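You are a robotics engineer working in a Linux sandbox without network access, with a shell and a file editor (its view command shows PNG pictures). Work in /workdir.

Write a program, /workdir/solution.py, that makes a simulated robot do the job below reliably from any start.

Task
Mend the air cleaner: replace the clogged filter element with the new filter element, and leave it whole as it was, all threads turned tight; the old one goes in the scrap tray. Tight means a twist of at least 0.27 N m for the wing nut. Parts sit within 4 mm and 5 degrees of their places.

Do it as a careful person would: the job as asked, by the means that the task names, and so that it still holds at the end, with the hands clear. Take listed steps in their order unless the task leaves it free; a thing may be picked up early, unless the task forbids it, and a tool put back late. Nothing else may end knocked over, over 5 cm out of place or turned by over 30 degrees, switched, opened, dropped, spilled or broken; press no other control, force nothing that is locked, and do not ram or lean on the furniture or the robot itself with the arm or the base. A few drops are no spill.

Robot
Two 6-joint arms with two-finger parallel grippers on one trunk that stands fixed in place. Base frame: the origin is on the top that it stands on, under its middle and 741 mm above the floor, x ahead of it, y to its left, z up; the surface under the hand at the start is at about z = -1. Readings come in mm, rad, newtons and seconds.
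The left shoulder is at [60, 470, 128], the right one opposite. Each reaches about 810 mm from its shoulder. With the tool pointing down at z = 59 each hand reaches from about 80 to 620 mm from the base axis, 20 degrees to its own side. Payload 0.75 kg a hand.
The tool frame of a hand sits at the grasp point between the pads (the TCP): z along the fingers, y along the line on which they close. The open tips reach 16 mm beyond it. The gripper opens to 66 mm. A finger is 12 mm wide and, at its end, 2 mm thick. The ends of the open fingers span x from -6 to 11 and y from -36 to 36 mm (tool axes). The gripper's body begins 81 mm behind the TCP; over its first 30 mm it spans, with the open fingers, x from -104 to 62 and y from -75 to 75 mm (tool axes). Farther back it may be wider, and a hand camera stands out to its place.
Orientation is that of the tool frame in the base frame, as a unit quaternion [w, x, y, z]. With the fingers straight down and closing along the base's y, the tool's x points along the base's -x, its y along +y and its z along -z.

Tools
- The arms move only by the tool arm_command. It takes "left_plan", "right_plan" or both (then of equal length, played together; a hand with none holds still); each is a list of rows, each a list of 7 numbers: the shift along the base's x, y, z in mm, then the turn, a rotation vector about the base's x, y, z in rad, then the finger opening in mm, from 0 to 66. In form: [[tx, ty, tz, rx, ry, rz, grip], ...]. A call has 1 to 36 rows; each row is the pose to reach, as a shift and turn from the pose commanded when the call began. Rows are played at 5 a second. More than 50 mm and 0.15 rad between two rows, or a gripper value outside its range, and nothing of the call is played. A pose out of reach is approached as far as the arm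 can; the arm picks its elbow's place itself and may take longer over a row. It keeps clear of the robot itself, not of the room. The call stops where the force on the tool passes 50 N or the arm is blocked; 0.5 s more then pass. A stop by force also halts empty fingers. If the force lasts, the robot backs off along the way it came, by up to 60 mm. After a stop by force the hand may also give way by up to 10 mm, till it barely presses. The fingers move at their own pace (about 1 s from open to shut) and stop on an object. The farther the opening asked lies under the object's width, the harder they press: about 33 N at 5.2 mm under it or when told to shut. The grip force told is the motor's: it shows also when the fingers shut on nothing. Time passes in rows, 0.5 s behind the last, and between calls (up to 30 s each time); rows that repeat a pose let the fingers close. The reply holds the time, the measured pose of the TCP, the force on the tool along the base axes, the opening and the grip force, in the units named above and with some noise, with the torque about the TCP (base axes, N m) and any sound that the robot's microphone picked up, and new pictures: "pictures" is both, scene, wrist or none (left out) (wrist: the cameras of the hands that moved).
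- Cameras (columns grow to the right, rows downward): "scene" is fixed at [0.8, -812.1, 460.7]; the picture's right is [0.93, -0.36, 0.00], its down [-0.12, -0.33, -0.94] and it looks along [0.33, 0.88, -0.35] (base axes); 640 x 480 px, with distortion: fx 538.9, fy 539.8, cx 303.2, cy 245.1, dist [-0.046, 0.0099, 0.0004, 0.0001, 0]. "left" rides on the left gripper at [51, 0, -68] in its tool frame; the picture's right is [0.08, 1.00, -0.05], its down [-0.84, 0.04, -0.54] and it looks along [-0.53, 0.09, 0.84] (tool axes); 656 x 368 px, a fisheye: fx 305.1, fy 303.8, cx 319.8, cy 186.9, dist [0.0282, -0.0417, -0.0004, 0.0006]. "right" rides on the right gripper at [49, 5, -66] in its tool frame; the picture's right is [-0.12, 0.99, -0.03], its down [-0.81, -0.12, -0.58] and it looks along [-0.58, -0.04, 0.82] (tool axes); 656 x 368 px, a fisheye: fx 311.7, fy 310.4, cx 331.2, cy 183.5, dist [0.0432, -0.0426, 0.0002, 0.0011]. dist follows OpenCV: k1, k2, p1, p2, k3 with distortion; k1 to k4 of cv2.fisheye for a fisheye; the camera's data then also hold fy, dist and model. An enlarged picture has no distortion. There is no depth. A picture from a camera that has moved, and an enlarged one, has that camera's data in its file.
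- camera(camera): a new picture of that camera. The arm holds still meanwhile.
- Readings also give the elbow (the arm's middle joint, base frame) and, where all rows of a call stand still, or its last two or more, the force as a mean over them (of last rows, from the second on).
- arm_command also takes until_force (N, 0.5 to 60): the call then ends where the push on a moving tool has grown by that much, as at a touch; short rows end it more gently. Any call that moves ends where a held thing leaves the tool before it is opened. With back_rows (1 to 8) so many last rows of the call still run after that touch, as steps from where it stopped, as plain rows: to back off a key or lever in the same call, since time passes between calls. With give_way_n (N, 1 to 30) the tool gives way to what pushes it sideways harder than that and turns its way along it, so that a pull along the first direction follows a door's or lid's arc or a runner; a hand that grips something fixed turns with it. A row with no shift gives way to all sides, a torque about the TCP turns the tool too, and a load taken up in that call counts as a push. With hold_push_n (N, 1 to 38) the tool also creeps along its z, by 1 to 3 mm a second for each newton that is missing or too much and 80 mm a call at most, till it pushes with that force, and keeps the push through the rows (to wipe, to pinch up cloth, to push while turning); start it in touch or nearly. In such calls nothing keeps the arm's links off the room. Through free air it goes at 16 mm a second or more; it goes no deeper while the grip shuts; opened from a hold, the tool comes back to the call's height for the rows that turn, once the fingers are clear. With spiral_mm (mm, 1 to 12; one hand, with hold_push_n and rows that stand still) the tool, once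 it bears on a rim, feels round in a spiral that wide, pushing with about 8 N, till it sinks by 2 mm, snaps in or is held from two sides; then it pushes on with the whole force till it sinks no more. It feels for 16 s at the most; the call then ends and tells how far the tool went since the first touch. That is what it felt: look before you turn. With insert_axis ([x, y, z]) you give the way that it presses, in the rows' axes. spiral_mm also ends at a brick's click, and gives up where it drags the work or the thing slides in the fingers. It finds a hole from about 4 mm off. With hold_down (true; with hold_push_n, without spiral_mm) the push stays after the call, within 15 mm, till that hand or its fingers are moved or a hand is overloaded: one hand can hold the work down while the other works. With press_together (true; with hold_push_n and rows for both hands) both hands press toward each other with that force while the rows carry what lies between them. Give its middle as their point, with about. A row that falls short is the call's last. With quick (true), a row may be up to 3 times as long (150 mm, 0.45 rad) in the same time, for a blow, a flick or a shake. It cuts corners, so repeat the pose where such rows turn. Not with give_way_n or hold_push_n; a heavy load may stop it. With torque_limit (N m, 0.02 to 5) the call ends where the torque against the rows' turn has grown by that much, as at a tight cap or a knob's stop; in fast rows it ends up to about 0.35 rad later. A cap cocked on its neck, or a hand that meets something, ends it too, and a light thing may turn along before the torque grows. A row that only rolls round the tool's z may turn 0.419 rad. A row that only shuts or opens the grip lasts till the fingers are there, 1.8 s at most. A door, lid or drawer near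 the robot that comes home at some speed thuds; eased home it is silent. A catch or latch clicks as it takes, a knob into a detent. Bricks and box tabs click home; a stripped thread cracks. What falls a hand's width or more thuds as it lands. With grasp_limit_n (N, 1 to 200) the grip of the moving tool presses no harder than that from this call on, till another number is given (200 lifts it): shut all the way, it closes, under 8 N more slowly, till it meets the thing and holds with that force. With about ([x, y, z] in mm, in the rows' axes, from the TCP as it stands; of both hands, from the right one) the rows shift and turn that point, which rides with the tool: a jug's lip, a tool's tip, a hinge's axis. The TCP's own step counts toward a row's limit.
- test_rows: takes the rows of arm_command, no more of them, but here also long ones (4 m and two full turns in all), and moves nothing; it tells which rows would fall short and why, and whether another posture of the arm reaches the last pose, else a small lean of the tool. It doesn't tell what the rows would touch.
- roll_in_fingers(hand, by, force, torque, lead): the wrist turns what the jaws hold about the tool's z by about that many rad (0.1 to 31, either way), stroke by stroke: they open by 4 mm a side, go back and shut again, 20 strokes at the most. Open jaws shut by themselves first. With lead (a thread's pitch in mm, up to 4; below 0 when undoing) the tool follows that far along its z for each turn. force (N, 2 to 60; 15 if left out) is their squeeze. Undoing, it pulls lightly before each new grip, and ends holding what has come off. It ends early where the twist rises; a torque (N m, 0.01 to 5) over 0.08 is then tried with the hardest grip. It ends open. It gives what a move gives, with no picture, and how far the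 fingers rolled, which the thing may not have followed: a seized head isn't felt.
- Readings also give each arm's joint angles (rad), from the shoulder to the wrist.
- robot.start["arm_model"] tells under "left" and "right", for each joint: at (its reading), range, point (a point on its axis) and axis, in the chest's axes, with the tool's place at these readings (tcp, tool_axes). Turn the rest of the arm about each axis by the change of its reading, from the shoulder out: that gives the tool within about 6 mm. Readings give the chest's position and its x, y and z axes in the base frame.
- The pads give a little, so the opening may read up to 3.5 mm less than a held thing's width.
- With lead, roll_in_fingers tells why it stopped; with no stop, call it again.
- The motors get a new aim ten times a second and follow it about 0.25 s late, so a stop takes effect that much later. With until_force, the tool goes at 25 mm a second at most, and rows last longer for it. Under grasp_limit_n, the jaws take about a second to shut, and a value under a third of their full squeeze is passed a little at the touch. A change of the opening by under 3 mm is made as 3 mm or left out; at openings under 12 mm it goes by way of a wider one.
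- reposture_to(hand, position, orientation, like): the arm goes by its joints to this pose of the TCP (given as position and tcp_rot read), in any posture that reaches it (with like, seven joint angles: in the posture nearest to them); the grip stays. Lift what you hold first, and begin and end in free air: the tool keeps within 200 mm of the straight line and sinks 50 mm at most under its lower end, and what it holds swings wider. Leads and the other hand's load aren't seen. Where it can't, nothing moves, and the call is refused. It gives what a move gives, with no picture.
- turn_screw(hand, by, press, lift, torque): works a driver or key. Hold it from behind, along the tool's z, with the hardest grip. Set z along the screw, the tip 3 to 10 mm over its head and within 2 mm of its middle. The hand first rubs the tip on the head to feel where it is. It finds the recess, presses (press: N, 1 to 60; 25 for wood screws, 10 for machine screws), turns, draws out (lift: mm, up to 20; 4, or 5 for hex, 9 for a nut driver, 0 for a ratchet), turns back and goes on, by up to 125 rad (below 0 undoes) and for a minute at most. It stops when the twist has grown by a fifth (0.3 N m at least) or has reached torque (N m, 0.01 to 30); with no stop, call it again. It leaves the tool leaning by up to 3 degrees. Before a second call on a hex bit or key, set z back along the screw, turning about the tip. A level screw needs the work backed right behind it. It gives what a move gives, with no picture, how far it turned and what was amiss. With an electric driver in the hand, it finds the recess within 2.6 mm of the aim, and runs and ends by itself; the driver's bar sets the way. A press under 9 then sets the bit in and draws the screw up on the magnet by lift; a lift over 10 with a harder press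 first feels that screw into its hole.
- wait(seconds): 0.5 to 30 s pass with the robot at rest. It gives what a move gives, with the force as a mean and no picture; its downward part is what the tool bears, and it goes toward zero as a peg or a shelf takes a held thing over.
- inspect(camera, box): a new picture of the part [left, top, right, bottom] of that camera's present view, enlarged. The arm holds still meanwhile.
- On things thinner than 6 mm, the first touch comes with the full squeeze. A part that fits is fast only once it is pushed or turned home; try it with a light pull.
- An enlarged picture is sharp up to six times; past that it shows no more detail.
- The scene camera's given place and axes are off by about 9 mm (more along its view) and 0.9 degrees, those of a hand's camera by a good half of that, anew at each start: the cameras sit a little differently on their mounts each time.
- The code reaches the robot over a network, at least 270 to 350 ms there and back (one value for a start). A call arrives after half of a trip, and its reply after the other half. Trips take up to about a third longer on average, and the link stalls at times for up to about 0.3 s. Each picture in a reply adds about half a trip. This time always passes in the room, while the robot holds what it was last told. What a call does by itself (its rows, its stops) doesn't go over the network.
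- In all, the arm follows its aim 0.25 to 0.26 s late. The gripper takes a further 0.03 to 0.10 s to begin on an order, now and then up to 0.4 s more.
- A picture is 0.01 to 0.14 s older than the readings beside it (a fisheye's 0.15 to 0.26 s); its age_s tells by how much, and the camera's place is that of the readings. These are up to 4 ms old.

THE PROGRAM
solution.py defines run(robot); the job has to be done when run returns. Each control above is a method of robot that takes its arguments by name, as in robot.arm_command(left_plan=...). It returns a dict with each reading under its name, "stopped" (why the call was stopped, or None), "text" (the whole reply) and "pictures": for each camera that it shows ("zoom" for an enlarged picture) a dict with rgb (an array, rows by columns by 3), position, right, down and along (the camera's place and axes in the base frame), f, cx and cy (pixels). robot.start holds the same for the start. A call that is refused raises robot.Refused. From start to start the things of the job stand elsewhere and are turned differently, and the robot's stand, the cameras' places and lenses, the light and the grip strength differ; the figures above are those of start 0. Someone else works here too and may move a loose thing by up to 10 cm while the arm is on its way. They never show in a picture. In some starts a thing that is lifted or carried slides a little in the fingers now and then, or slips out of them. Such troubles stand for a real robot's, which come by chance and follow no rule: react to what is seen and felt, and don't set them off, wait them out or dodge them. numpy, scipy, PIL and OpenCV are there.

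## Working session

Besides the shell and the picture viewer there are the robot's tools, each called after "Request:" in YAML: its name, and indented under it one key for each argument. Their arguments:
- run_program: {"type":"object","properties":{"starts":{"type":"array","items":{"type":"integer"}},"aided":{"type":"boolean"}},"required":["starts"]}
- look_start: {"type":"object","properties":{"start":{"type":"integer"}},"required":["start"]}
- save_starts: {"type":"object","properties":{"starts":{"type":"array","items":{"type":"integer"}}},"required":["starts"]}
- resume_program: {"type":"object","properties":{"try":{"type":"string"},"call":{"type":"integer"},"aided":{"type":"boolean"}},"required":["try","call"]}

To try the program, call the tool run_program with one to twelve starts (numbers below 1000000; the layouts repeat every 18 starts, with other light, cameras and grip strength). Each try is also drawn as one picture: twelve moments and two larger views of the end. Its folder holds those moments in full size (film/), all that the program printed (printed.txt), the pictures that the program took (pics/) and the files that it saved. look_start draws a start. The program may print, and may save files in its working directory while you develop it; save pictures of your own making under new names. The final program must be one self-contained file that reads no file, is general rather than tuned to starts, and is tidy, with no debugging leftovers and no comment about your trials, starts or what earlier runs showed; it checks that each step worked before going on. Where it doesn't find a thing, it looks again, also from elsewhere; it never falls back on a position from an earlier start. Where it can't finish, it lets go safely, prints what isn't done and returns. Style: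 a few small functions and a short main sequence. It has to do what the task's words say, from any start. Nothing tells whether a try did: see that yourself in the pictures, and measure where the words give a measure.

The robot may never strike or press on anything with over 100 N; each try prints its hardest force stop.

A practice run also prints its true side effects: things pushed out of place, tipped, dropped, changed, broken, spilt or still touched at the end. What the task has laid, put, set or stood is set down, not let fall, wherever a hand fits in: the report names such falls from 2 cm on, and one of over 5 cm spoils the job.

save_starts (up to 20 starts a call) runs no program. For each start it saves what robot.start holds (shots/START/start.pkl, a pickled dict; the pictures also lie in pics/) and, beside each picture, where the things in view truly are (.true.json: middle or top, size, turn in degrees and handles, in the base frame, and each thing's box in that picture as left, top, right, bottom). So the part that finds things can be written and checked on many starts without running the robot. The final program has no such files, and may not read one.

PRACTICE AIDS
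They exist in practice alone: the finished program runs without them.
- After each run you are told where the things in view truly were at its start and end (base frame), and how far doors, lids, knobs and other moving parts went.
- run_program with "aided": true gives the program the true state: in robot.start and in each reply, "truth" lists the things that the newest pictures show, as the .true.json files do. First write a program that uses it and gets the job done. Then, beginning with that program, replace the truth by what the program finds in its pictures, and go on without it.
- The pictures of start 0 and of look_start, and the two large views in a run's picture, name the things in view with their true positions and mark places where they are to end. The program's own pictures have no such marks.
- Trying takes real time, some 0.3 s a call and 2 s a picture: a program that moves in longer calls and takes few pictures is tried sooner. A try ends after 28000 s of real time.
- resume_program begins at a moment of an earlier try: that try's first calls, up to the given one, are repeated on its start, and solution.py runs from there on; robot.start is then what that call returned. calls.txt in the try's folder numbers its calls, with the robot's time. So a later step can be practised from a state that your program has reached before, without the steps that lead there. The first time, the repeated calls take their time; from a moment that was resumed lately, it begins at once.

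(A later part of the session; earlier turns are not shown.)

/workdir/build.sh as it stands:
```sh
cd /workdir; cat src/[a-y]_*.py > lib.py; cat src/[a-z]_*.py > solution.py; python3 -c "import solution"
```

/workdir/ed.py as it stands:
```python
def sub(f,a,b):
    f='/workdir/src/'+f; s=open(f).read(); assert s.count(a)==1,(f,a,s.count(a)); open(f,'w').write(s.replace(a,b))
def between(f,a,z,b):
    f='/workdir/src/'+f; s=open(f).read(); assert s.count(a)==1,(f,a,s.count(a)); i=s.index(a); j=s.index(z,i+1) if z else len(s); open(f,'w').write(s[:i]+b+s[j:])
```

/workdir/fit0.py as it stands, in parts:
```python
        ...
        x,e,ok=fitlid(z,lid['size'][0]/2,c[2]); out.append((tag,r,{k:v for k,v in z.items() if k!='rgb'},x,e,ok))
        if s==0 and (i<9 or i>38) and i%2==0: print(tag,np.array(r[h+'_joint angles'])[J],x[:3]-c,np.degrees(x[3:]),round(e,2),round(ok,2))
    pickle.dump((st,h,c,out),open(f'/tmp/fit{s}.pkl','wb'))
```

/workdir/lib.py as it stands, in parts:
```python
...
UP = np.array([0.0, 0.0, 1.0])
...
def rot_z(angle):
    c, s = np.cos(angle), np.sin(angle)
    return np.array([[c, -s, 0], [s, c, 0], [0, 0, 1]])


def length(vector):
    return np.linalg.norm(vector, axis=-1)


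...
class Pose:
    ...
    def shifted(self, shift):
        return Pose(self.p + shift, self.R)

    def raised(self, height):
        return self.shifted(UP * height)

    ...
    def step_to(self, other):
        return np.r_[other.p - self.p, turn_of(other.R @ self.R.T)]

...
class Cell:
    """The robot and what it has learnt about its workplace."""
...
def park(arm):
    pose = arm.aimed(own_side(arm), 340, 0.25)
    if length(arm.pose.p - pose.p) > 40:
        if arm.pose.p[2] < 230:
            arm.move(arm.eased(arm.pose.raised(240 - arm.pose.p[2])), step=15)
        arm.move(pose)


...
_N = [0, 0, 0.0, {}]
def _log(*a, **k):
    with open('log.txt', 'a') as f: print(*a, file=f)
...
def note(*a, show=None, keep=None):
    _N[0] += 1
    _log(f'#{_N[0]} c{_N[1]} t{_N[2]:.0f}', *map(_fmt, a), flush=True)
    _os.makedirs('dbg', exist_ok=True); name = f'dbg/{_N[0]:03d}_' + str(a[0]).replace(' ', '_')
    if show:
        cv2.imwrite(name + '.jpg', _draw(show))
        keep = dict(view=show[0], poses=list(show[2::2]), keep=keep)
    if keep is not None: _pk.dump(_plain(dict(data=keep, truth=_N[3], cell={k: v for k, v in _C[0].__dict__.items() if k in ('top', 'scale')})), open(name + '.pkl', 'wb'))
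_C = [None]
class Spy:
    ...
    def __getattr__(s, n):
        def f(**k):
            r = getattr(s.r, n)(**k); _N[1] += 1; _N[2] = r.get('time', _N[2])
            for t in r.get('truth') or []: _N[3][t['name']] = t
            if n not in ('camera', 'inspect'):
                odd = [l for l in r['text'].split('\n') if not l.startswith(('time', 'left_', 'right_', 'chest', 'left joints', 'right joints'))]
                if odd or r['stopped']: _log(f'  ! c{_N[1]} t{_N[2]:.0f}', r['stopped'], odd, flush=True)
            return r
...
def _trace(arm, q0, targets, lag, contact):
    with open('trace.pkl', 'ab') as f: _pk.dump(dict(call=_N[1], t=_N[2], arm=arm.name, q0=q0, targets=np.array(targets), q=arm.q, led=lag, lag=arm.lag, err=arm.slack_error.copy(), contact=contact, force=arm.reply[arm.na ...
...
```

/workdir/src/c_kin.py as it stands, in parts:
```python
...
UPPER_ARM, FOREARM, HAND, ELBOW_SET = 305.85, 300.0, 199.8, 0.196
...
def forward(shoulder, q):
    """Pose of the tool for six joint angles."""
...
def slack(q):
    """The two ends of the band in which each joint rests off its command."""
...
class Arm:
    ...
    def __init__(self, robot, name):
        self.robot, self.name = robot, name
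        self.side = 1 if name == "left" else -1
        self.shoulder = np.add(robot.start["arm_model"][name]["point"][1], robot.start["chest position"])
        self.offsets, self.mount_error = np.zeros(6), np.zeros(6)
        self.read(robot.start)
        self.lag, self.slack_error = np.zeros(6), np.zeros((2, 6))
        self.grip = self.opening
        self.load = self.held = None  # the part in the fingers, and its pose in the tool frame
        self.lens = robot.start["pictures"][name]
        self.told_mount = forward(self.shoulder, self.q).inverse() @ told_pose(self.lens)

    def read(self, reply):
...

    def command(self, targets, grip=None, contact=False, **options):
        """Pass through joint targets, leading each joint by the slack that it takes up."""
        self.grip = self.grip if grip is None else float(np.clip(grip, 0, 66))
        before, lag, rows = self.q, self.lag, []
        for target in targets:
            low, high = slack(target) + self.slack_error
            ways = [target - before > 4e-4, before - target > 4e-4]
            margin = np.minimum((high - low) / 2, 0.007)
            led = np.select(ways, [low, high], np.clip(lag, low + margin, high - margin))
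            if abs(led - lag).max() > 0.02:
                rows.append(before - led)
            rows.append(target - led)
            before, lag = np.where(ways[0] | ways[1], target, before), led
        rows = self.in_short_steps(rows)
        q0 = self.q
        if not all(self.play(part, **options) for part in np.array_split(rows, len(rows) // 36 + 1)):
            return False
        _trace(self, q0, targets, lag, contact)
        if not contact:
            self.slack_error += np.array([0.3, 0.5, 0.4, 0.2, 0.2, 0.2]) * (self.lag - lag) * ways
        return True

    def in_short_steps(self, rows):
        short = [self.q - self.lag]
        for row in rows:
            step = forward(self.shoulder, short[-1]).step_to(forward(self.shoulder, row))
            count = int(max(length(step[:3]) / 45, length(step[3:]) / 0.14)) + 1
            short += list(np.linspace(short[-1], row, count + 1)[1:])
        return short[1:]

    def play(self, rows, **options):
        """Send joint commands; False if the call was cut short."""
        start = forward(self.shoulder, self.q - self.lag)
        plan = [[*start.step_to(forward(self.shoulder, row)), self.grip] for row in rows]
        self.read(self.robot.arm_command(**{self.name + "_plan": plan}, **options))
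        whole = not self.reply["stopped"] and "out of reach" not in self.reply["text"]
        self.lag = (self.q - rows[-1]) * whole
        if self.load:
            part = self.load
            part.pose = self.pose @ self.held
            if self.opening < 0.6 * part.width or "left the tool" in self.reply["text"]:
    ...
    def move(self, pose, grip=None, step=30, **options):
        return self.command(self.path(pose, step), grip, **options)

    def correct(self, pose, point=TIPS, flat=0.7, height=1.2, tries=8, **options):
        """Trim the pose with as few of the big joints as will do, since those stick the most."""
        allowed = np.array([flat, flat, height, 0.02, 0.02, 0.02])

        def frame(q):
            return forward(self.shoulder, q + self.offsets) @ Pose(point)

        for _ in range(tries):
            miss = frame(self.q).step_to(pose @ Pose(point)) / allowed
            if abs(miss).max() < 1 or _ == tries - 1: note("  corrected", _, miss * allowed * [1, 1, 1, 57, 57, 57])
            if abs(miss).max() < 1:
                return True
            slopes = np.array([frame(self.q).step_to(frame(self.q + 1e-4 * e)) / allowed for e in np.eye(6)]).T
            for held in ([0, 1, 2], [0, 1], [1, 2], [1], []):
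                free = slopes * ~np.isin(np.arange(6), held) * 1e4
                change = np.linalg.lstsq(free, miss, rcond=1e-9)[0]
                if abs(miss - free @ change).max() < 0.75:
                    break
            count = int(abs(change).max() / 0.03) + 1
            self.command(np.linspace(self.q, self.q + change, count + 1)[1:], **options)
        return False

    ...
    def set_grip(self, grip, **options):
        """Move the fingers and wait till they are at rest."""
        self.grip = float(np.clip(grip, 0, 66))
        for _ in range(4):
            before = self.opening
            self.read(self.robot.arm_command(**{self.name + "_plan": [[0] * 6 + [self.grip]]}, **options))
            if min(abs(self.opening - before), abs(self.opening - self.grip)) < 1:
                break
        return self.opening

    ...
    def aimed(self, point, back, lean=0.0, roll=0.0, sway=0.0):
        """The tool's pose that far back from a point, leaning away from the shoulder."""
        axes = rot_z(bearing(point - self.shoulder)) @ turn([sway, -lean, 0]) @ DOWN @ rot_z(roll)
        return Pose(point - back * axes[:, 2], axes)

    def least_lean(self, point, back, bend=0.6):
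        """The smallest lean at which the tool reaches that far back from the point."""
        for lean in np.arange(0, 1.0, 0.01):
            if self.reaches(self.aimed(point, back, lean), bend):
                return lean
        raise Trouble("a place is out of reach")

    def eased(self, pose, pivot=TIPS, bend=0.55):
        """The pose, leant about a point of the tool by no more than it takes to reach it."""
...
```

```bash
cd /workdir && python3 - <<'E'
from ed import *
sub('y_debug.py',"'left joints', 'right joints'))]","'left joints', 'right joints', 'stops so far'))]")
sub('y_debug.py',"r['stopped'], odd, flush","str(r['stopped'] or odd)[:130], flush")
E
cat > tr.py <<'E'
import pickle,sys,numpy as np
from lib import *
def trace(run):
    out=[]
    with open(f'runs/{run}/trace.pkl','rb') as f:
        while True:
            try: out.append(pickle.load(f))
            except EOFError: return out
def I(v): return ' '.join(f'{x*1000:4.0f}' for x in np.clip(v,-0.999,9.999))
if __name__=='__main__':
    print('call n c | last step | q-target | lag | err low | err high | Fz')
    for d in trace(sys.argv[1]):
        if int(sys.argv[2])<=d['call']<=int(sys.argv[3]):
            T=np.vstack([d['q0'],d['targets']])
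            print(d['call'],len(d['targets']),int(d['contact']),'|',I((T[-1]-T[0])[:5]),'|',I((d['q']-T[-1])[:5]),'|',I(d['lag'][:5]),'|',I(d['err'][0][:3]),'|',I(d['err'][1][:3]),'|',round(d['force'][2]))
E
python3 tr.py 015_start16 52 141
```

```text
call n c | last step | q-target | lag | err low | err high | Fz
52 3 0 |    0  -30 -150    0  180 |    7  -15   15   -5  -15 |   -2    4   18    2  -11 |   -7   -5  -13 |  -11   -3  -12 | -7
53 9 0 |   -1  627 -727   12  140 |    1  -12   12   12   -8 |   -8  -13   22   16   -8 |   -7   -5  -13 |  -11  -11   -6 | -7
55 24 0 |   -5  -16   49  -12  -26 |   19   -6   11  -32    3 |    9   22   -4  -21   16 |   -7  -11  -13 |  -11  -11   -1 | -2
56 5 0 |  -19   10   66   32  -84 |   22    7   -2  -32   12 |   13   -1  -12  -25   26 |   -7  -11   -9 |  -11  -14   -1 | 6
57 2 0 |  -21    0   -9   32    0 |   18   -1   -7  -28    5 |   16    2    7  -28   15 |   -7   -8   -9 |   -5  -14   -1 | -7
58 1 0 |  -18    0    9   28   -7 |   11    1    5  -20   -0 |   14    4   -6  -26   16 |   -7   -8   -9 |    1  -14   -4 | 5
59 1 0 |  -11    0   -6   20    2 |    6   -1   -4  -15   14 |   13    3    8  -24   13 |   -7   -8   -7 |    4  -14   -4 | -5
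60 1 0 |    0    0    6    3  -16 |    8    1   -1   -8    6 |    9    4  -10  -21   22 |   -7   -8   -7 |    6  -14   -5 | 6
61 1 0 |  -14    0    0   20   -6 |    4    0    0  -10    4 |   13    4   -2  -24   21 |   -7   -8   -8 |    6  -14   -5 | 0
65 44 1 |    6   -5    6    5   -8 |   -2   13  -20    7   32 |    8   39  -30   -2   43 |   -7   -8   -8 |    7  -14   -5 | 5
66 2 1 |    0   -1   -9   -0   10 |   -0   16  -13    1   18 |    2   41   -4   -2   20 |   -7   -8   -8 |    7  -14   -5 | -19
67 1 1 |    0  -15   22   -1  -27 |    2   14  -21   -5   26 |    5   40  -30   -0   44 |   -7   -8   -8 |    7  -14   -5 | 6
70 32 0 |  -12   -7   12    6  -51 |   -1  -10   27   -2  -33 |    8   16   18  -11  -15 |   -7   -8   -8 |    7  -14   -5 | 1
71 1 0 |    0    0  -13    4   17 |   -0    3    9    6  -12 |    2   16   18  -10  -10 |   -7   -8    3 |    7  -19   -5 | -2
72 1 0 |    0    0  -12   -6   17 |    1   -1   14   -8  -18 |    3   12   28   -4  -19 |   -7   -8    3 |    7  -19   -2 | -5
73 1 0 |    0    0  -12    7   16 |    4    1   10   -2  -10 |    6   13   29  -17  -15 |   -7   -8    3 |    7  -19    4 | -7
74 1 0 |    0    0  -12   -5   12 |    5    1    7   -9   -9 |    7   14   31   -7  -15 |   -7   -8    3 |    7  -19    8 | -4
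75 1 0 |   -8    0   -8   15   10 |    4   -0    5    0   -7 |   14   14   31  -15  -15 |   -7   -8    3 |    7  -19   11 | -7
76 1 0 |    0    0   -4   -9    7 |    2   -1    5   -6   -8 |    5   13   33   -5  -17 |   -7   -8    3 |    8  -19   13 | -6
79 30 1 |    5  -14   17   15    8 |   -5   18  -26   10   29 |    5   39  -24    2   34 |   -7   -8    3 |    8  -19   15 | 2
80 2 1 |   -0   -1   -9   -0   10 |    1   20  -29   -0   40 |    5   41    1   -8   29 |   -7   -8    3 |    8  -19   15 | -23
81 2 1 |   -1  -21   22    0  -32 |   -2   20  -21    7   31 |    8   41  -20   -1   43 |   -7   -8    3 |    8  -19   15 | -6
82 3 1 |    2  -21   14   -7  -23 |    3   24  -19   -5   30 |   -6   45  -17   -5   41 |   -7   -8    3 |    8  -19   15 | -9
83 4 1 |   -3  -25    9    5  -20 |   -4   32  -20   11   33 |    6   53  -19   -5   45 |   -7   -8    3 |    8  -19   15 | -10
85 2 1 |    4  -29   53  -11  -69 |    5   17  -35   -8   46 |   -5   37  -34   -9   58 |   -7   -8    3 |    8  -19   15 | 9
88 28 0 |  -16   -8   21   -6  -55 |  -24  -18   32    8  -41 |  -13    3   34    8  -29 |   -7   -8    3 |    8  -19   15 | 2
89 2 0 |   24   18  -32   -9   41 |   -5  -19   25    9  -35 |  -15  -23   55   10  -46 |   -7   -8   16 |    1  -28   15 | -6
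90 2 0 |    5   19  -26   -9   35 |   -2  -19   11    6  -20 |  -13  -32   51    9  -38 |   -9  -17   16 |    1  -28   25 | -7
91 1 0 |    2   19  -11   -6   20 |   -1   -9    5    3  -15 |  -13  -32   50    7  -37 |   -9  -27   16 |    1  -28   29 | -7
92 1 0 |    0    0    8   -1   -0 |   -1   -0   19   -1  -13 |   -6  -21   33    4  -31 |  -10  -31   16 |    1  -28   31 | 5
93 1 0 |    0    0  -19    3   12 |   -2    1    8   17  -10 |   -7  -20   55    1  -35 |  -10  -31   24 |    1  -28   31 | -6
94 1 0 |    0    0   -9  -13   11 |   -3    1    4    7  -12 |   -8  -19   54   11  -39 |  -10  -31   24 |    1  -28   35 | -7
95 1 0 |    7    0   -5  -15   13 |   -2   -1   -8    5   -1 |  -14  -20   43   11  -30 |  -10  -31   24 |    1  -28   37 | -6
96 1 0 |    0    0    9   -1   -0 |   -1   -0   17   -1  -11 |   -7  -21   39    6  -34 |  -10  -31   24 |    1  -28   33 | 4
101 1 0 |    3   10  -31   -3   25 |   -1   -8    6    3  -11 |  -14  -35   54   10  -41 |  -10  -31   31 |    1  -28   33 | -6
102 1 0 |    0    0    5   -1   -2 |    1    2    0   -3  -29 |   -5  -23   29    5  -26 |  -10  -35   31 |    1  -28   36 | 6
103 1 0 |    0    0    0    1   29 |   -0   -0    1   12   -4 |   -6  -23   37   -0  -36 |  -10  -35   31 |    1  -28   36 | -1
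104 1 0 |    0    0    0  -11    3 |   -2   -0    1    1   -3 |   -8  -23   38    8  -36 |  -10  -35   31 |    1  -28   36 | 0
107 26 1 |   11  -19   23   -4    7 |   -3   33  -46    5   58 |    1   44  -17    6   48 |  -10  -35   31 |    1  -28   36 | -4
108 2 1 |    0   -1   -9   -0   10 |    0   38  -59    0   75 |   -3   43   -8    0   41 |  -10  -35   31 |    1  -28   36 | -23
110 2 1 |   -0  -37   68   -0  -84 |    1   37  -67   -1   83 |    4   49  -39   -1   81 |  -10  -35   31 |    1  -28   36 | 6
113 28 0 |   -0  -42   74    2 -107 |    7  -37   44    1  -62 |    3  -26   73   -2  -65 |  -10  -35   31 |    1  -28   36 | 4
114 3 0 |   -7   37  -44   -1   63 |    3  -26   37   -2  -36 |    6  -57   87   -2  -69 |  -10  -35   48 |    1  -47   36 | -6
115 2 0 |   -2   26  -36    2   35 |    1  -17   28    6  -35 |    5  -61   93   -3  -76 |  -10  -48   48 |    2  -47   50 | -5
116 2 0 |   -1   17  -28   -7   36 |    1   -7   17   -8  -27 |    5  -60   94   -1  -75 |  -10  -56   48 |    2  -47   61 | -5
117 1 0 |    0    0   -7    7   14 |    4    0   -3    1  -11 |    2  -49   81   -8  -64 |  -10  -60   48 |    2  -47   68 | -6
118 1 0 |    0    0    0   -8   14 |    1    1   -1   -2  -13 |   -1  -49   74    3  -69 |  -10  -60   48 |    2  -47   67 | 2
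119 1 0 |    0    0    0   -0   15 |    5    0    3    0  -14 |    2  -48   76   -2  -72 |  -10  -60   48 |    2  -47   67 | 5
120 1 0 |  -11    0    0   11   12 |    3    1   -1    1   -6 |    7  -48   74   -7  -67 |  -10  -60   48 |    2  -47   67 | 2
121 1 0 |    0    0    0   -6    8 |    1   -1    1   -5   -9 |   -0  -48   76   -0  -71 |  -10  -60   48 |    3  -47   67 | 2
124 26 1 |    2  -18   27   12   -1 |   -4   54  -81    5   97 |    1   46  -34    3   75 |  -10  -60   48 |    3  -47   67 | -16
125 2 1 |    0   -1   -9    0   10 |    2   75 -114   -1  139 |    0   69  -31   -3   75 |  -10  -60   48 |    3  -47   67 | -24
127 2 1 |   -2  -75  123    1 -149 |   -1   54  -98    6  118 |    4   48  -52   -2  104 |  -10  -60   48 |    3  -47   67 | 11
130 28 0 |   -2  -81  138  -13 -187 |   -2  -32   50    2  -79 |   -4  -39   96    6  -94 |  -10  -60   48 |    3  -47   67 | 0
131 3 0 |    2   32  -50   -2   80 |   12  -19   32   -3  -37 |   -1  -75  114    1 -101 |  -10  -60   68 |    3  -63   67 | -7
132 2 0 |  -12   19  -32    4   36 |    0  -12   24    7  -33 |    5  -77  119   -1 -104 |   -7  -70   68 |    3  -63   80 | -6
133 1 0 |    0    0   -8   -8   13 |    1    1    5    3  -20 |   -1  -63  109    7  -98 |   -7  -75   68 |    3  -63   90 | -2
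134 1 0 |    0    0   -6   -5   22 |   -1    0    6   -1  -23 |   -3  -63  113    3 -105 |   -7  -75   68 |    3  -63   92 | -2
135 1 0 |    0    0   -6    3   23 |    0    1    6    4  -21 |   -2  -63  115   -3 -108 |   -7  -75   68 |    3  -63   94 | -3
136 1 0 |    0    0   -7   -5   22 |   -0   -1    3    1  -10 |   -2  -63  115    5 -101 |   -7  -75   68 |    3  -63   97 | -6
139 26 1 |    8  -15   21    3   12 |   -1   74 -108    1  133 |    4   51  -42    1   95 |   -7  -75   68 |    3  -63   98 | -9
```

```bash
cd /workdir && cat > t2.py <<'E'
from tr import *
for d in trace(sys.argv[1]):
    if int(sys.argv[2])<=d['call']<=int(sys.argv[3]) and d['arm']==sys.argv[4] and (len(d['targets'])>2 or d['contact']):
        sh=np.array([60,470 if d['arm']=='left' else -470,128.])
        nom=forward(sh,d['q']-d['lag']); m=forward(sh,d['q']-slack(d['q']).mean(0)); e=nom.step_to(m)
        Z=rot_z(d['q'][0])
        print(d['call'],len(d['targets']),int(d['contact']),'roll %5.2f'%d['q'][5],'pos',I(e[:3]@Z/1000),'rot arm',I(e[3:]@Z),'rot tool',I(e[3:]@nom.R),I(np.array(d['force'])/1000))
E
python3 t2.py 015_start16 0 141 right; python3 t2.py 015_start7 40 141 right
```

```text
3 8 0 roll -0.01 pos    1    1    7 rot arm    8  -13   -2 rot tool   -7  -13    4    4    3    6
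26 7 0 roll  0.79 pos   -8   -2    6 rot arm   -4  -15    4 rot tool   -9  -12   -5   -4   -8   -7
28 13 0 roll  2.03 pos   -5   -0   10 rot arm  -20  -22    8 rot tool  -26  -10  -15  -10   -7   -9
30 6 0 roll  1.61 pos   -5   -1   14 rot arm   -5  -31  -10 rot tool  -31   -5   10   -1   -3    2
32 17 0 roll -0.30 pos   -5   -1   10 rot arm   12  -15   -7 rot tool   -7  -18    7   -9  -12   -9
34 17 0 roll -2.19 pos   -1    0   -0 rot arm   -2   35   -6 rot tool  -30  -19    6    3    4   -1
36 11 0 roll -0.87 pos    0    0   -4 rot arm   21   24    8 rot tool  -31   -1  -12   -0   -2   -9
43 13 0 roll -0.11 pos    1   -0    6 rot arm   12  -15   20 rot tool  -15  -17  -16    5    3    7
47 12 0 roll -0.87 pos   -6    0    5 rot arm   24    6   -4 rot tool  -20  -15    3   -4   -8   -4
48 3 0 roll -0.88 pos    0    0   10 rot arm   24  -10    4 rot tool   -7  -26   -4    2    1    6
50 15 0 roll  0.73 pos   -0   -0    6 rot arm    4  -19   14 rot tool  -16  -12  -12    5    6    4
52 3 0 roll  0.73 pos   -1   -0   -2 rot arm    2   -4   13 rot tool   -5   -2  -12    1   -2   -7
53 9 0 roll -0.07 pos   -4   -0   10 rot arm   16  -26    9 rot tool  -15  -28   -7   -9  -12   -7
55 24 0 roll  2.66 pos   -1   -0    3 rot arm  -21    8   17 rot tool  -16  -15  -18    1    1   -2
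56 5 0 roll  2.66 pos   -1    0   16 rot arm  -26  -15   13 rot tool  -31    3  -11    1    2    6
65 44 1 roll -2.75 pos    1    3    4 rot arm   -2   23   -0 rot tool  -10  -20   -2    6   11    5
66 2 1 roll -2.75 pos   -1    1   -5 rot arm   -2   30    6 rot tool  -13  -26   -9   -6   -8  -19
67 1 1 roll -2.75 pos    0    2    3 rot arm   -1   26    6 rot tool  -10  -23   -8    9   15    6
70 32 0 roll  0.87 pos    0    1   -1 rot arm  -11   -9   16 rot tool   -1  -15  -16    7   11    1
79 30 1 roll -2.75 pos    1    3    2 rot arm    2   19   -5 rot tool   -6  -19    4    4    8    2
80 2 1 roll -2.75 pos   -3    0   -6 rot arm   -8   43    5 rot tool  -23  -36   -9   -6  -11  -23
81 2 1 roll -2.75 pos   -2    3   -0 rot arm   -1   36    9 rot tool  -14  -32  -12    2    6   -6
82 3 1 roll -2.74 pos   -2   -4   -3 rot arm   -5   40  -11 rot tool  -20  -36    8    5   -1   -9
83 4 1 roll -2.75 pos   -2    2   -5 rot arm   -4   50    6 rot tool  -23  -44  -10   -1    1  -10
85 2 1 roll -2.74 pos   -2   -4    6 rot arm   -9   33   -8 rot tool  -21  -28    5    8    7    9
88 28 0 roll  0.39 pos   -1   -4   -0 rot arm    8  -20    1 rot tool  -14  -15    1   10   12    2
107 26 1 roll -2.75 pos   -3    1   -2 rot arm    5   46   -9 rot tool  -13  -45    5   -2    2   -4
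108 2 1 roll -2.75 pos   -4   -1   -4 rot arm    0   48    1 rot tool  -18  -44   -5  -10  -13  -23
110 2 1 roll -2.75 pos   -5    2    3 rot arm   -1   63    7 rot tool  -25  -57  -12    2    7    6
113 28 0 roll  0.40 pos   -4    1    1 rot arm   -2  -45   13 rot tool  -17  -42   -9    9   14    4
114 3 0 roll  0.40 pos   -8    2   10 rot arm   -2  -67    8 rot tool  -24  -63   -2   -8  -11   -6
124 26 1 roll -2.75 pos   -5    1    2 rot arm    3   58   -7 rot tool  -19  -55    2   -8  -10  -16
125 2 1 roll -2.76 pos   -4   -0   -8 rot arm   -2   84    3 rot tool  -35  -76  -10   -8  -12  -24
127 2 1 roll -2.76 pos   -7    1    7 rot arm   -1   71    8 rot tool  -29  -64  -13    3    6   11
130 28 0 roll  0.38 pos   -4   -0   -0 rot arm    6  -64   18 rot tool  -30  -58  -12    6    7   -0
131 3 0 roll  0.39 pos   -9   -0   10 rot arm    2  -88   22 rot tool  -35  -82  -14   -7  -12   -7
139 26 1 roll -2.75 pos   -7    2    3 rot arm    0   75   -8 rot tool  -28  -70    2   -4   -5   -9
43 14 0 roll  0.02 pos    4    1    9 rot arm    3  -14   11 rot tool   -6  -14  -10    5    4    8
47 10 0 roll  0.83 pos   -5    0   10 rot arm   -1  -21   12 rot tool  -14  -15  -12  -10   -3   -5
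48 3 0 roll  0.83 pos    2   -1   15 rot arm   -3  -42   10 rot tool  -29  -30   -9    2    2    6
50 14 0 roll -0.79 pos   -3   -1   10 rot arm   16   -9    1 rot tool   -5  -18   -2  -11   -2   -4
52 3 0 roll -0.80 pos    0   -3   -1 rot arm   12   20    5 rot tool  -23    6   -5   -0   -0   -8
53 14 0 roll  0.03 pos   -2   -2   16 rot arm   15  -28    5 rot tool  -16  -27   -5  -14  -18   -8
55 5 0 roll  0.58 pos    1   -0   -1 rot arm    5    4   15 rot tool   -2    6  -15   14   16    5
56 5 0 roll  0.59 pos   -1   -1    6 rot arm   -0  -10    4 rot tool   -5   -8   -4   10   11    5
67 27 1 roll -2.66 pos    2    0   -5 rot arm   -0   31   -2 rot tool  -15  -28    2   19   23    4
68 2 1 roll -2.66 pos   -3   -1    8 rot arm    4    3    6 rot tool    1   -5   -6  -13  -15   -7
69 3 1 roll -2.66 pos    1   -1   -7 rot arm    4   42   12 rot tool  -16  -38  -12    2    3  -14
70 3 1 roll -2.66 pos   -1   -0   -6 rot arm    3   48   12 rot tool  -20  -43  -13   15   20    3
72 3 1 roll -2.66 pos   -2    2    4 rot arm    1   28   14 rot tool  -13  -24  -14   11   15   10
75 28 0 roll  0.47 pos   -2   -1    3 rot arm    1   -3   13 rot tool   -2   -3  -13   -3   -4   -6
80 26 1 roll -2.66 pos    0    1   -5 rot arm   -2   29    3 rot tool  -16  -25   -4   16   21    4
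81 2 1 roll -2.67 pos   -3   -1    2 rot arm    5   12    9 rot tool   -2  -13   -9  -14  -18  -13
82 3 1 roll -2.66 pos    0   -1  -11 rot arm    2   37   13 rot tool  -16  -33  -13    6    6  -13
83 4 1 roll -2.66 pos   -1    0  -10 rot arm    2   40   15 rot tool  -17  -36  -16   -4   -4  -18
85 2 1 roll -2.66 pos   -1    1   -2 rot arm    2   34   13 rot tool  -14  -31  -13   14   17    7
88 28 0 roll  0.45 pos   -3   -1    4 rot arm   -3  -16   16 rot tool   -4  -16  -16    9   11    4
95 25 1 roll -2.67 pos    1    0   -6 rot arm   -0   24    8 rot tool  -12  -21   -8   16   20    2
96 2 1 roll -2.67 pos   -5   -1   -1 rot arm    2   20    6 rot tool   -7  -18   -7  -16  -18  -16
97 1 1 roll -2.67 pos    1   -1   -6 rot arm    2   24   10 rot tool   -9  -22  -11   21   26    4
100 28 0 roll  0.47 pos   -5   -3    2 rot arm    1  -13   11 rot tool   -7  -12  -11    0   -1   -3
106 26 1 roll -2.66 pos    3   -1   -7 rot arm    1   22    3 rot tool   -9  -20   -3   18   23   -1
107 2 1 roll -2.66 pos   -6   -1   -1 rot arm    3   32    6 rot tool  -12  -30   -7  -16  -20  -23
108 2 1 roll -2.67 pos    1    0  -10 rot arm    6   39   12 rot tool  -13  -37  -13   21   27    2
109 3 1 roll -2.67 pos   -1    1  -10 rot arm    6   46   21 rot tool  -16  -43  -22   18   22    1
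111 3 1 roll -2.67 pos   -3    2   -1 rot arm    5   35   21 rot tool  -12  -33  -21   14   22    7
114 28 0 roll  0.44 pos   -3   -3   -0 rot arm    4  -17   18 rot tool  -11  -13  -18   14   17    6
122 25 1 roll -2.66 pos    8   -4   -3 rot arm    1   -4   -4 rot tool    3    3    4   22   27   -3
123 2 1 roll -2.66 pos   -4   -2   -2 rot arm    2   36    4 rot tool  -15  -33   -5  -15  -17  -25
124 3 1 roll -2.66 pos    3   -1  -10 rot arm   -0   41    3 rot tool  -19  -36   -3   24   29    2
125 3 1 roll -2.66 pos   -4    2   -5 rot arm    5   64   14 rot tool  -26  -58  -14   11   17    5
127 5 1 roll -2.66 pos   -7    4    6 rot arm   12   45   12 rot tool  -11  -45  -13    6   12   12
130 28 0 roll  0.48 pos   -6    2    2 rot arm  -13  -36   20 rot tool   -5  -38  -19   13   14    4
131 4 0 roll  0.48 pos   -8    5    6 rot arm  -14  -39   17 rot tool   -6  -42  -16   -8   -8   -7
```

```bash
cd /workdir && cp src/z_main.py main_full.py && cat > src/z_main.py <<'E'


@guarded
def run(robot):
    cell = _C[0] = Cell(Spy(robot))
    arm = cell.arms[1]
    P = np.array([330., -170, 260])
    def at(roll, dz=0): return arm.aimed(P + UP * dz, 0, 0, roll)
    def probe(tag):
        arm.move(at(0.45, 25), step=6, contact=True); arm.move(at(0.45), step=5, contact=True)
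        nom = forward(arm.shoulder, arm.q - arm.lag); e = at(0.45).step_to(arm.pose)
        _log(tag, _N[1], (e[:3] @ rot_z(arm.q[0])).round(1), (1000 * e[3:] @ nom.R).round())
    def sync():
        nom = forward(arm.shoulder, arm.q - arm.lag); qc = arm.q - arm.lag
        x, y, z, w = Rotation.from_matrix(nom.R).as_quat()
        t = _N[2]
        arm.read(arm.robot.reposture_to(hand=arm.name, position=list(nom.p), orientation=[w, x, y, z], like=arm.reply[arm.name + "_joint angles"]))
        arm.lag = arm.q - qc
        _log("sync took", _N[2] - t, (arm.lag * 1000).round())
    arm.move(at(0.45), contact=True)
    probe("first"); probe("again")
    for k in range(4):
        for _ in range(2):
            arm.move(at(-2.7), contact=True); arm.move(at(0.45), contact=True)
        probe("rolls")
    sync(); probe("sync")
    rng = np.random.default_rng(0)
    for k in range(4):
        for _ in range(15):
            arm.move(at(0.45).shifted(rng.normal(0, 2, 3)), contact=True)
        probe("tiny")
    sync(); probe("sync")
    for k in range(3):
        for _ in range(3):
            arm.set_grip(0); arm.set_grip(56)
        probe("grips")
    for k in range(4):
        sync(); probe("sync")
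E
sh build.sh
```

```text
(no output)
```

Request:
run_program:
  starts: [16,7,13]
  aided: true

```text
start 16: the program ran to its end; ended at 297 s after 139 calls; force stops 0; side effects: none; picture: runs/016_start16/film.png
truly, at the start (base frame, mm): new filter element middle [215.0, -268.0, 19.0], turned -7.0 degrees; air cleaner lid middle [313.0, -126.0, 131.0], turned -101.0 degrees; sealing washer middle [313.0, -126.0, 150.0], turned -101.0 degrees; wing nut middle [313.0, -126.0, 166.0], turned -101.0 degrees; clogged filter element middle [313.0, -126.0, 102.0], turned -101.0 degrees; scrap top [359.0, 216.0, 1.0], turned -113.0 degrees; air cleaner leaflet middle [537.0, -349.0, 123.0], turned -113.0 degrees; scrap tray middle [359.0, 216.0, 13.0], turned -113.0 degrees
truly, at the end (base frame, mm): new filter element middle [215.0, -268.0, 19.0], turned -7.0 degrees; air cleaner lid middle [313.0, -126.0, 131.0], turned -101.0 degrees; sealing washer middle [313.0, -126.0, 150.0], turned -101.0 degrees; wing nut middle [313.0, -126.0, 166.0], turned -101.0 degrees; clogged filter element middle [313.0, -126.0, 102.0], turned -101.0 degrees; scrap top [359.0, 216.0, 1.0], turned -113.0 degrees; air cleaner leaflet middle [537.0, -349.0, 123.0], turned -113.0 degrees; scrap tray middle [359.0, 216.0, 13.0], turned -113.0 degrees

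start 7: the program ran to its end; ended at 298 s after 139 calls; force stops 0; side effects: none; picture: runs/016_start7/film.png
truly, at the start (base frame, mm): new filter element middle [373.0, -368.0, 22.0], turned -1.0 degrees; air cleaner lid middle [384.0, -88.0, 135.0], turned -91.0 degrees; sealing washer middle [384.0, -88.0, 154.0], turned -91.0 degrees; wing nut middle [384.0, -88.0, 170.0], turned 16.0 degrees; clogged filter element middle [384.0, -88.0, 105.0], turned -91.0 degrees; scrap top [372.0, 229.0, 4.0], turned -97.0 degrees; scrap tray middle [372.0, 229.0, 15.0], turned -97.0 degrees
truly, at the end (base frame, mm): new filter element middle [373.0, -368.0, 22.0], turned -1.0 degrees; air cleaner lid middle [384.0, -88.0, 135.0], turned -91.0 degrees; sealing washer middle [384.0, -88.0, 154.0], turned -91.0 degrees; wing nut middle [384.0, -88.0, 170.0], turned 16.0 degrees; clogged filter element middle [384.0, -88.0, 105.0], turned -91.0 degrees; scrap top [372.0, 229.0, 4.0], turned -97.0 degrees; scrap tray middle [372.0, 229.0, 15.0], turned -97.0 degrees; air cleaner leaflet middle [695.0, -304.0, 130.0], turned -92.0 degrees

start 13: the program ran to its end; ended at 291 s after 139 calls; force stops 0; side effects: none; picture: runs/016_start13/film.png
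truly, at the start (base frame, mm): new filter element middle [291.0, 294.0, 13.0], turned -26.0 degrees; air cleaner lid middle [271.0, -44.0, 123.0], turned -101.0 degrees; sealing washer middle [271.0, -44.0, 142.0], turned -101.0 degrees; wing nut middle [271.0, -44.0, 158.0], turned -101.0 degrees; clogged filter element middle [271.0, -44.0, 94.0], turned -101.0 degrees; scrap top [155.0, -241.0, -6.0], turned -94.0 degrees; scrap tray middle [155.0, -241.0, 6.0], turned -94.0 degrees; air cleaner leaflet middle [500.0, -346.0, 129.0], turned -100.0 degrees
truly, at the end (base frame, mm): new filter element middle [291.0, 294.0, 13.0], turned -26.0 degrees; air cleaner lid middle [271.0, -44.0, 123.0], turned -101.0 degrees; sealing washer middle [271.0, -44.0, 142.0], turned -101.0 degrees; wing nut middle [271.0, -44.0, 158.0], turned -101.0 degrees; clogged filter element middle [271.0, -44.0, 94.0], turned -101.0 degrees; scrap top [155.0, -241.0, -6.0], turned -94.0 degrees; air cleaner leaflet middle [500.0, -346.0, 129.0], turned -100.0 degrees; scrap tray middle [155.0, -241.0, 6.0], turned -94.0 degrees
```

```bash
cd /workdir && paste runs/016_start{16,7,13}/log.txt | expand -t 58
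```

```text
first 3 [-2.1 -0.1  6.9] [-11. -16.  -2.]                 first 3 [-2.8  0.7  5.6] [ -9. -14.  -4.]                 first 3 [-3.1 -1.2  8.1] [-18. -10.   1.]
again 5 [-2.1 -0.   3.8] [ -8. -10.   4.]                 again 5 [-1.   0.3 -1. ] [-6.  1. -0.]                    again 5 [-3.  -1.8  7.6] [-16. -11.  -1.]
rolls 11 [-1.2 -0.9  6.2] [-12. -13.  -0.]                rolls 11 [-1.6 -0.4  5.1] [-13. -15.  -2.]                rolls 11 [-2.3 -0.9  7.8] [-20. -12.   2.]
rolls 17 [-1.5 -0.8  5.5] [-14. -11.   2.]                rolls 17 [-1.4 -0.1  7.2] [-16. -13.  -4.]                rolls 17 [-1.8 -0.7  5.6] [-16. -11.   1.]
rolls 23 [-2.6 -0.2  6.3] [-11. -16.  -0.]                rolls 23 [-1.8 -1.1  5.5] [-13. -15.  -0.]                rolls 23 [-2.5 -0.8  8.1] [-18. -12.   1.]
rolls 29 [-2.6 -0.2  5.2] [-14. -11.  -0.]                rolls 29 [ 0.  -1.2 -1.9] [-3.  4. -0.]                   rolls 29 [-3.  -1.1  9.1] [-14. -19.   1.]
sync took 1.0 [-5.  2.  9.  4. -2. -4.]                   sync took 1.0999999999999943 [-2.  4.  6.  0.  1. -5.]    sync took 1.0 [-4. 15. -2.  4.  4. -2.]
sync 32 [-0.5 -0.3  0.7] [1. 4. 1.]                       sync 32 [-0.  -0.1  0.2] [ 4.  1. -0.]                    sync 32 [0.3 0.5 0.9] [ 1.  4. -1.]
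tiny 49 [0.6 0.4 0.8] [ 3. -4. -1.]                       tiny 49 [ 1.1 -0.3  0.9] [ 2. -2. -4.]                    tiny 49 [-0.2  0.2  0. ] [ 2.  0. -1.]
tiny 66 [-0.9  0.3  1.4] [2. 0. 1.]                       tiny 66 [ 0.9 -0.5 -0.4] [ 4.  3. -0.]                    tiny 66 [ 0.4  0.3 -0.5] [-2. -2.  1.]
tiny 83 [ 0.8 -0.3  0.8] [2. 2. 1.]                       tiny 83 [-0.4  0.9  1.4] [ 2.  2. -2.]                    tiny 83 [0.8 0.2 0. ] [ 4.  3. -1.]
tiny 100 [-0.2  0.7  0.9] [-1.  4. -0.]                   tiny 100 [-0.6  1.4  0.5] [-2. -0. -0.]                   tiny 100 [-0.  -0.4  0.4] [ 1.  4. -1.]
sync took 1.0 [ 1. 36. -1. -0.  7.  4.]                   sync took 1.0 [ 3. 33.  2.  0.  2.  4.]                   sync took 1.0 [-2. 39. -6. -0.  9. -4.]
sync 103 [-0.3 -0.1  1. ] [ 1.  2. -3.]                   sync 103 [ 0.2  0.7 -0.5] [ 2.  2. -2.]                   sync 103 [ 0.9  0.2 -0.1] [-1.  4. -1.]
grips 111 [0.2 0.3 1.2] [ 1.  6. -0.]                     grips 111 [-0.   0.6 -1.2] [-7.  7.  0.]                  grips 111 [-0.3  0.2  0.3] [-2. 10.  4.]
grips 119 [ 0.8 -0.1  0.4] [ 1.  4. -1.]                  grips 119 [ 0.6  1.5 -0.6] [-6. 11. -2.]                  grips 119 [0.6 0.4 0.9] [ 2. 12.  6.]
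grips 127 [0.9 0.1 0.6] [3. 7. 1.]                        grips 127 [0.8 1.4 1. ] [-5. 13. -2.]                     grips 127 [1.4 0.8 0.7] [ 1. 16.  6.]
sync took 1.0 [ 0. 38. -5. -2.  6. -3.]                   sync took 1.099999999999966 [-4. 40. -4.  4.  7. -4.]     sync took 1.0 [-5. 36.  1.  6.  2.  2.]
sync 130 [-0.5  0.6  1. ] [-4. -3. -0.]                   sync 130 [ 0.4  1.8 -0.1] [-0.  0. -2.]                   sync 130 [-0.5  0.2  0.5] [-2.  2.  1.]
sync took 1.099999999999966 [ 0. 32.  1. -1.  1.  0.]     sync took 1.0 [ 2. 38. -1. -0.  2.  2.]                   sync took 1.0 [-1. 35. -1.  0.  5.  1.]
sync 133 [ 0.2 -0.2  0.2] [4. 3. 1.]                      sync 133 [ 1.1 -0.5  1.2] [-0.  0. -2.]                   sync 133 [-0.6  0.   0.2] [-3.  2. -5.]
sync took 1.0 [ 1. 39. -6. -3.  8.  2.]                   sync took 1.0 [-3. 39. -2.  2.  5. -6.]                   sync took 1.0 [-2. 34.  2.  2.  2. -3.]
sync 136 [-0.4  0.3  0.8] [ 0. -0.  1.]                   sync 136 [-0.8 -0.  -0.1] [4. 3. 2.]                      sync 136 [ 0.3 -0.  -0.2] [-0.  2.  1.]
sync took 1.099999999999966 [ 1. 36. -3. -0.  6.  2.]     sync took 1.0 [-3. 37. -2.  2.  6.  2.]                   sync took 1.0 [-0. 37. -1. -0.  3.  1.]
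sync 139 [-0.1  0.3  1.4] [-4. -1.  2.]                   sync 139 [ 0.4  0.6 -0.4] [-2. -0.  2.]                   sync 139 [ 0.2  0.6 -0.4] [-4. -1. -1.]
```

```bash
cd /workdir && python3 - <<'E'
from ed import *
between('c_kin.py','    def command(self','    def in_short_steps','''    def command(self, targets, grip=None, contact=False, **options):
        """Pass through joint targets, leading each joint by the slack that it takes up."""
        if self.adrift and not contact:
            self.anchor(self.q - self.lag)
        self.grip = self.grip if grip is None else float(np.clip(grip, 0, 66))
        before, lag, rows = self.q, self.lag, []
        for target in targets:
            low, high = slack(target) + self.slack_error
            ways = [target - before > 4e-4, before - target > 4e-4]
            margin = np.minimum((high - low) / 2, 0.007)
            led = np.select(ways, [low, high], np.clip(lag, low + margin, high - margin))
            if abs(led - lag).max() > 0.02:
                rows.append(before - led)
            rows.append(target - led)
            before, lag = np.where(ways[0] | ways[1], target, before), led
        rows = self.in_short_steps(rows)
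        q0 = self.q
        if options.pop("exact", False):
            self.anchor(rows[-1])
        elif not all(self.play(part, **options) for part in np.array_split(rows, len(rows) // 36 + 1)):
            return False
        _trace(self, q0, targets, lag, contact)
        if not contact:
            learnt = np.array([0.2, 0.4, 0.3, 0.15, 0.15, 0.15]) * (self.lag - lag) * ways
            self.slack_error = np.clip(self.slack_error + learnt, -0.008, 0.008)
        return True

    def anchor(self, row):
        """Give a joint command outright; commands by rows are relative, and so they drift."""
        pose = forward(self.shoulder, row)
        *xyz, w = Rotation.from_matrix(pose.R).as_quat()
        try:
            self.read(self.robot.reposture_to(hand=self.name, position=list(pose.p), orientation=[w, *xyz],
                                              like=self.reply[self.name + "_joint angles"]))
        except self.robot.Refused as e:
            note("refused", str(e)[:200])
            return
        self.lag, self.adrift = self.q - row, False

''')
sub('c_kin.py','''        self.grip = self.opening
''','''        self.grip, self.adrift = self.opening, True
''')
sub('c_kin.py','''        self.grip = float(np.clip(grip, 0, 66))
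        for''','''        self.grip, self.adrift = float(np.clip(grip, 0, 66)), True
        for''')
sub('c_kin.py','''if abs(miss).max() < 1 or _ == tries - 1: note(''','''self.tries = _
            if abs(miss).max() < 1 and _ > 3 or _ == tries - 1: note(''')
E
cat > src/z_main.py <<'E'


@guarded
def run(robot):
    cell = _C[0] = Cell(Spy(robot))
    arm = cell.arms[1]; park(cell.arms[0])
    rng = np.random.default_rng(0)
    for P, lean in ((np.array([330., -170, 230]), 0), (np.array([330., 10, 230]), None)):
        lean = arm.least_lean(P, 0, 0.58) if lean is None else lean
        for exact in (False, True):
            out = []; first = []
            for k in range(10):
                goal = arm.aimed(P + rng.normal(0, 2, 3), 0, lean, rng.uniform(-1, 1))
                arm.move(arm.eased(goal.raised(25), bend=0.45))
                arm.move(goal, step=6); first.append(goal.step_to(arm.pose))
                arm.correct(goal, exact=exact); out.append(arm.tries)
            first = np.array(first) * [1, 1, 1, 1e3, 1e3, 1e3]
            _log("RES", round(lean, 2), exact, out, first.mean(0).round(1), first.std(0).round(1), (arm.slack_error * 1000).round().tolist())
E
sh build.sh
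```

```text
(no output)
```

Request:
run_program:
  starts: [16,5]
  aided: true

```text
start 16: the program ran to its end; ended at 259 s after 159 calls; force stops 0; side effects: none; picture: runs/017_start16/film.png
truly, at the start (base frame, mm): new filter element middle [215.0, -268.0, 19.0], turned -7.0 degrees; air cleaner lid middle [313.0, -126.0, 131.0], turned -101.0 degrees; sealing washer middle [313.0, -126.0, 150.0], turned -101.0 degrees; wing nut middle [313.0, -126.0, 166.0], turned -101.0 degrees; clogged filter element middle [313.0, -126.0, 102.0], turned -101.0 degrees; scrap top [359.0, 216.0, 1.0], turned -113.0 degrees; air cleaner leaflet middle [537.0, -349.0, 123.0], turned -113.0 degrees; scrap tray middle [359.0, 216.0, 13.0], turned -113.0 degrees
truly, at the end (base frame, mm): new filter element middle [215.0, -268.0, 19.0], turned -7.0 degrees; air cleaner lid middle [313.0, -126.0, 131.0], turned -101.0 degrees; sealing washer middle [313.0, -126.0, 150.0], turned -101.0 degrees; wing nut middle [313.0, -126.0, 166.0], turned -101.0 degrees; clogged filter element middle [313.0, -126.0, 102.0], turned -101.0 degrees; scrap top [359.0, 216.0, 1.0], turned -113.0 degrees; scrap tray middle [359.0, 216.0, 13.0], turned -113.0 degrees; air cleaner leaflet middle [537.0, -349.0, 123.0], turned -113.0 degrees

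start 5: the program ran to its end; ended at 223 s after 127 calls; force stops 0; side effects: none; picture: runs/017_start5/film.png
truly, at the start (base frame, mm): new filter element middle [361.0, -309.0, 15.0], turned -83.0 degrees; air cleaner lid middle [399.0, 26.0, 120.0], turned -94.0 degrees; sealing washer middle [399.0, 26.0, 138.0], turned -94.0 degrees; wing nut middle [399.0, 26.0, 153.0], turned -112.0 degrees; clogged filter element middle [399.0, 26.0, 92.0], turned -94.0 degrees; scrap top [387.0, 379.0, -2.0], turned -90.0 degrees; scrap tray middle [387.0, 379.0, 11.0], turned -90.0 degrees; air cleaner leaflet middle [641.0, -74.0, 125.0], turned -84.0 degrees
truly, at the end (base frame, mm): new filter element middle [361.0, -309.0, 15.0], turned -83.0 degrees; air cleaner lid middle [399.0, 26.0, 120.0], turned -94.0 degrees; sealing washer middle [399.0, 26.0, 138.0], turned -94.0 degrees; wing nut middle [399.0, 26.0, 153.0], turned -112.0 degrees; clogged filter element middle [399.0, 26.0, 92.0], turned -94.0 degrees; scrap top [387.0, 379.0, -2.0], turned -90.0 degrees; air cleaner leaflet middle [641.0, -74.0, 125.0], turned -84.0 degrees; scrap tray middle [387.0, 379.0, 11.0], turned -90.0 degrees
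```

```bash
cd /workdir && grep -h -v corrected runs/017_start{16,5}/log.txt | cut -c1-260
```

```text
RES 0 False [0, 1, 0, 0, 0, 7, 3, 4, 1, 0] [-0.5  0.   0.3 -0.3  1.1  0.6] [0.5 0.6 0.7 2.2 3.1 1.8] [[-0.0, 1.0, -0.0, -1.0, -2.0, -0.0], [0.0, -1.0, 2.0, -1.0, 1.0, 2.0]]
RES 0 True [3, 0, 0, 0, 2, 1, 0, 5, 1, 2] [ 0.1 -0.1 -0.  -0.9  0.6  0.7] [0.5 0.7 0.6 2.6 2.6 3. ] [[-1.0, 2.0, -3.0, 0.0, -2.0, -3.0], [-0.0, 0.0, 2.0, -2.0, 2.0, 1.0]]
RES 0.26 False [3, 1, 2, 0, 1, 3, 2, 4, 4, 1] [ 0.  -0.1  0.5  1.4 -1.2 -1.1] [0.6 0.5 2.  3.9 2.2 2.9] [[-1.0, 3.0, 1.0, -1.0, -1.0, -1.0], [0.0, -3.0, 1.0, -2.0, -2.0, 1.0]]
RES 0.26 True [3, 1, 1, 2, 3, 3, 0, 7, 2, 1] [-0.4 -0.1 -0.3 -0.8  1.   0.6] [0.3 0.5 2.4 3.  3.4 2.8] [[-1.0, -0.0, 1.0, -1.0, 2.0, -0.0], [1.0, -3.0, -2.0, -1.0, -0.0, 0.0]]
RES 0 False [1, 1, 1, 6, 1, 1, 0, 0, 2, 2] [ 0.   0.2 -0.1  1.6  0.8 -0.8] [0.5 0.6 0.9 2.9 1.2 1.5] [[-0.0, -3.0, 2.0, 1.0, -1.0, -1.0], [-1.0, 1.0, 4.0, -0.0, -0.0, 1.0]]
RES 0 True [0, 0, 0, 0, 0, 0, 0, 2, 0, 5] [ 0.3  0.   0.   1.  -1.9 -0.4] [0.4 0.5 0.6 1.9 1.8 2.9] [[-0.0, -3.0, 5.0, 0.0, -2.0, -1.0], [0.0, -0.0, 4.0, -0.0, -2.0, 2.0]]
RES 0.26 False [0, 5, 1, 0, 0, 0, 0, 0, 1, 1] [-0.   0.  -0.3 -0.5 -0.4 -0.3] [0.5 0.6 0.7 2.2 1.7 2. ] [[0.0, 0.0, 7.0, 0.0, -0.0, -2.0], [0.0, 1.0, -1.0, 0.0, -4.0, 2.0]]
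RES 0.26 True [0, 1, 0, 3, 2, 0, 1, 7, 0, 0] [-0.2 -0.   1.2  0.7 -0.6 -1.5] [0.6 0.4 2.2 3.7 3.2 2.8] [[1.0, -1.0, 1.0, 1.0, 2.0, 0.0], [0.0, 1.0, -1.0, -0.0, -1.0, 1.0]]
```

```bash
cd /workdir && cat > t2.py <<'E'
from tr import *
import glob
R=[]
for f in glob.glob('runs/01[57]_*/trace.pkl'):
    for d in trace(f.split('/')[1]):
        if not d['contact']: R.append((d['q'][2]-ELBOW_SET,length(np.array(d['force'])),abs(d['force'][2])))
R=np.array(R)
for a,b in zip([0,.3,.4,.5,.55,.6,.7,.8,1,1.2,1.5],[.3,.4,.5,.55,.6,.7,.8,1,1.2,1.5,3]):
    m=(R[:,0]>a)&(R[:,0]<=b)
    if m.any(): print(a,b,m.sum(),np.percentile(R[m,1],[50,90,100]),np.percentile(R[m,2],[50,90,100]))
E
python3 t2.py; grep -h "  !" runs/015_start5/log.txt | grep -v None | cut -c1-250 | head -8
```

```text
0.3 0.4 3 [23.82 27.   27.79] [ 7.8  10.04 10.6 ]
0.4 0.5 41 [25.56 26.64 26.99] [11.5 12.5 13. ]
0.5 0.55 7 [16.97 27.01 28.27] [ 7.  11.1 11.7]
0.55 0.6 119 [17.65 27.05 28.44] [ 7.4   9.32 11.2 ]
0.6 0.7 104 [17.01 26.43 27.45] [ 6.15  8.9  10.  ]
0.7 0.8 55 [15.35 23.26 25.48] [5.2  7.16 7.8 ]
0.8 1 133 [14.53 21.32 33.37] [ 4.9   7.28 12.1 ]
1 1.2 214 [13.78 17.46 28.21] [ 5.35  8.17 19.8 ]
1.2 1.5 94 [10.73 15.59 17.23] [5.  7.  9.2]
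1.5 3 36 [ 8.92 11.18 13.48] [6.9 8.  9.1]
  ! c162 t288 stopped in row 3 (left hand): the held thing left the tool; the commanded pose is now the measured one ['stopped in row 3 (left hand): the held thing left the tool; the commanded pose is now the measured one']
  ! c193 t343 stopped in row 3 (left hand): the force on the tool passed its limit at 50 N (the readings are from after the stop); the commanded pose is now the measured one ['stops so far: 1, the hardest at 50 N', 'stopped in row 3 (left hand): the 
  ! c194 t344 stopped in row 3 (left hand): the force on the tool passed its limit at 50 N (the readings are from after the stop); the commanded pose is now the measured one ['stops so far: 2, the hardest at 50 N', 'stopped in row 3 (left hand): the 
  ! c195 t346 stopped in row 3 (left hand): the force on the tool passed its limit at 50 N (the readings are from after the stop); the commanded pose is now the measured one ['stops so far: 3, the hardest at 50 N', 'stopped in row 3 (left hand): the 
  ! c196 t347 stopped in row 3 (left hand): the force on the tool passed its limit at 50 N (the readings are from after the stop); the commanded pose is now the measured one ['stops so far: 4, the hardest at 50 N', 'stopped in row 3 (left hand): the 
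  ! c197 t348 stopped in row 3 (left hand): the force on the tool passed its limit at 50 N (the readings are from after the stop); the commanded pose is now the measured one ['stops so far: 5, the hardest at 50 N', 'stopped in row 3 (left hand): the 
  ! c211 t378 stopped in row 29 (left hand): the force on the tool passed its limit at 50 N (the readings are from after the stop); the commanded pose is now the measured one ['stops so far: 6, the hardest at 50 N', 'stopped in row 29 (left hand): th
```

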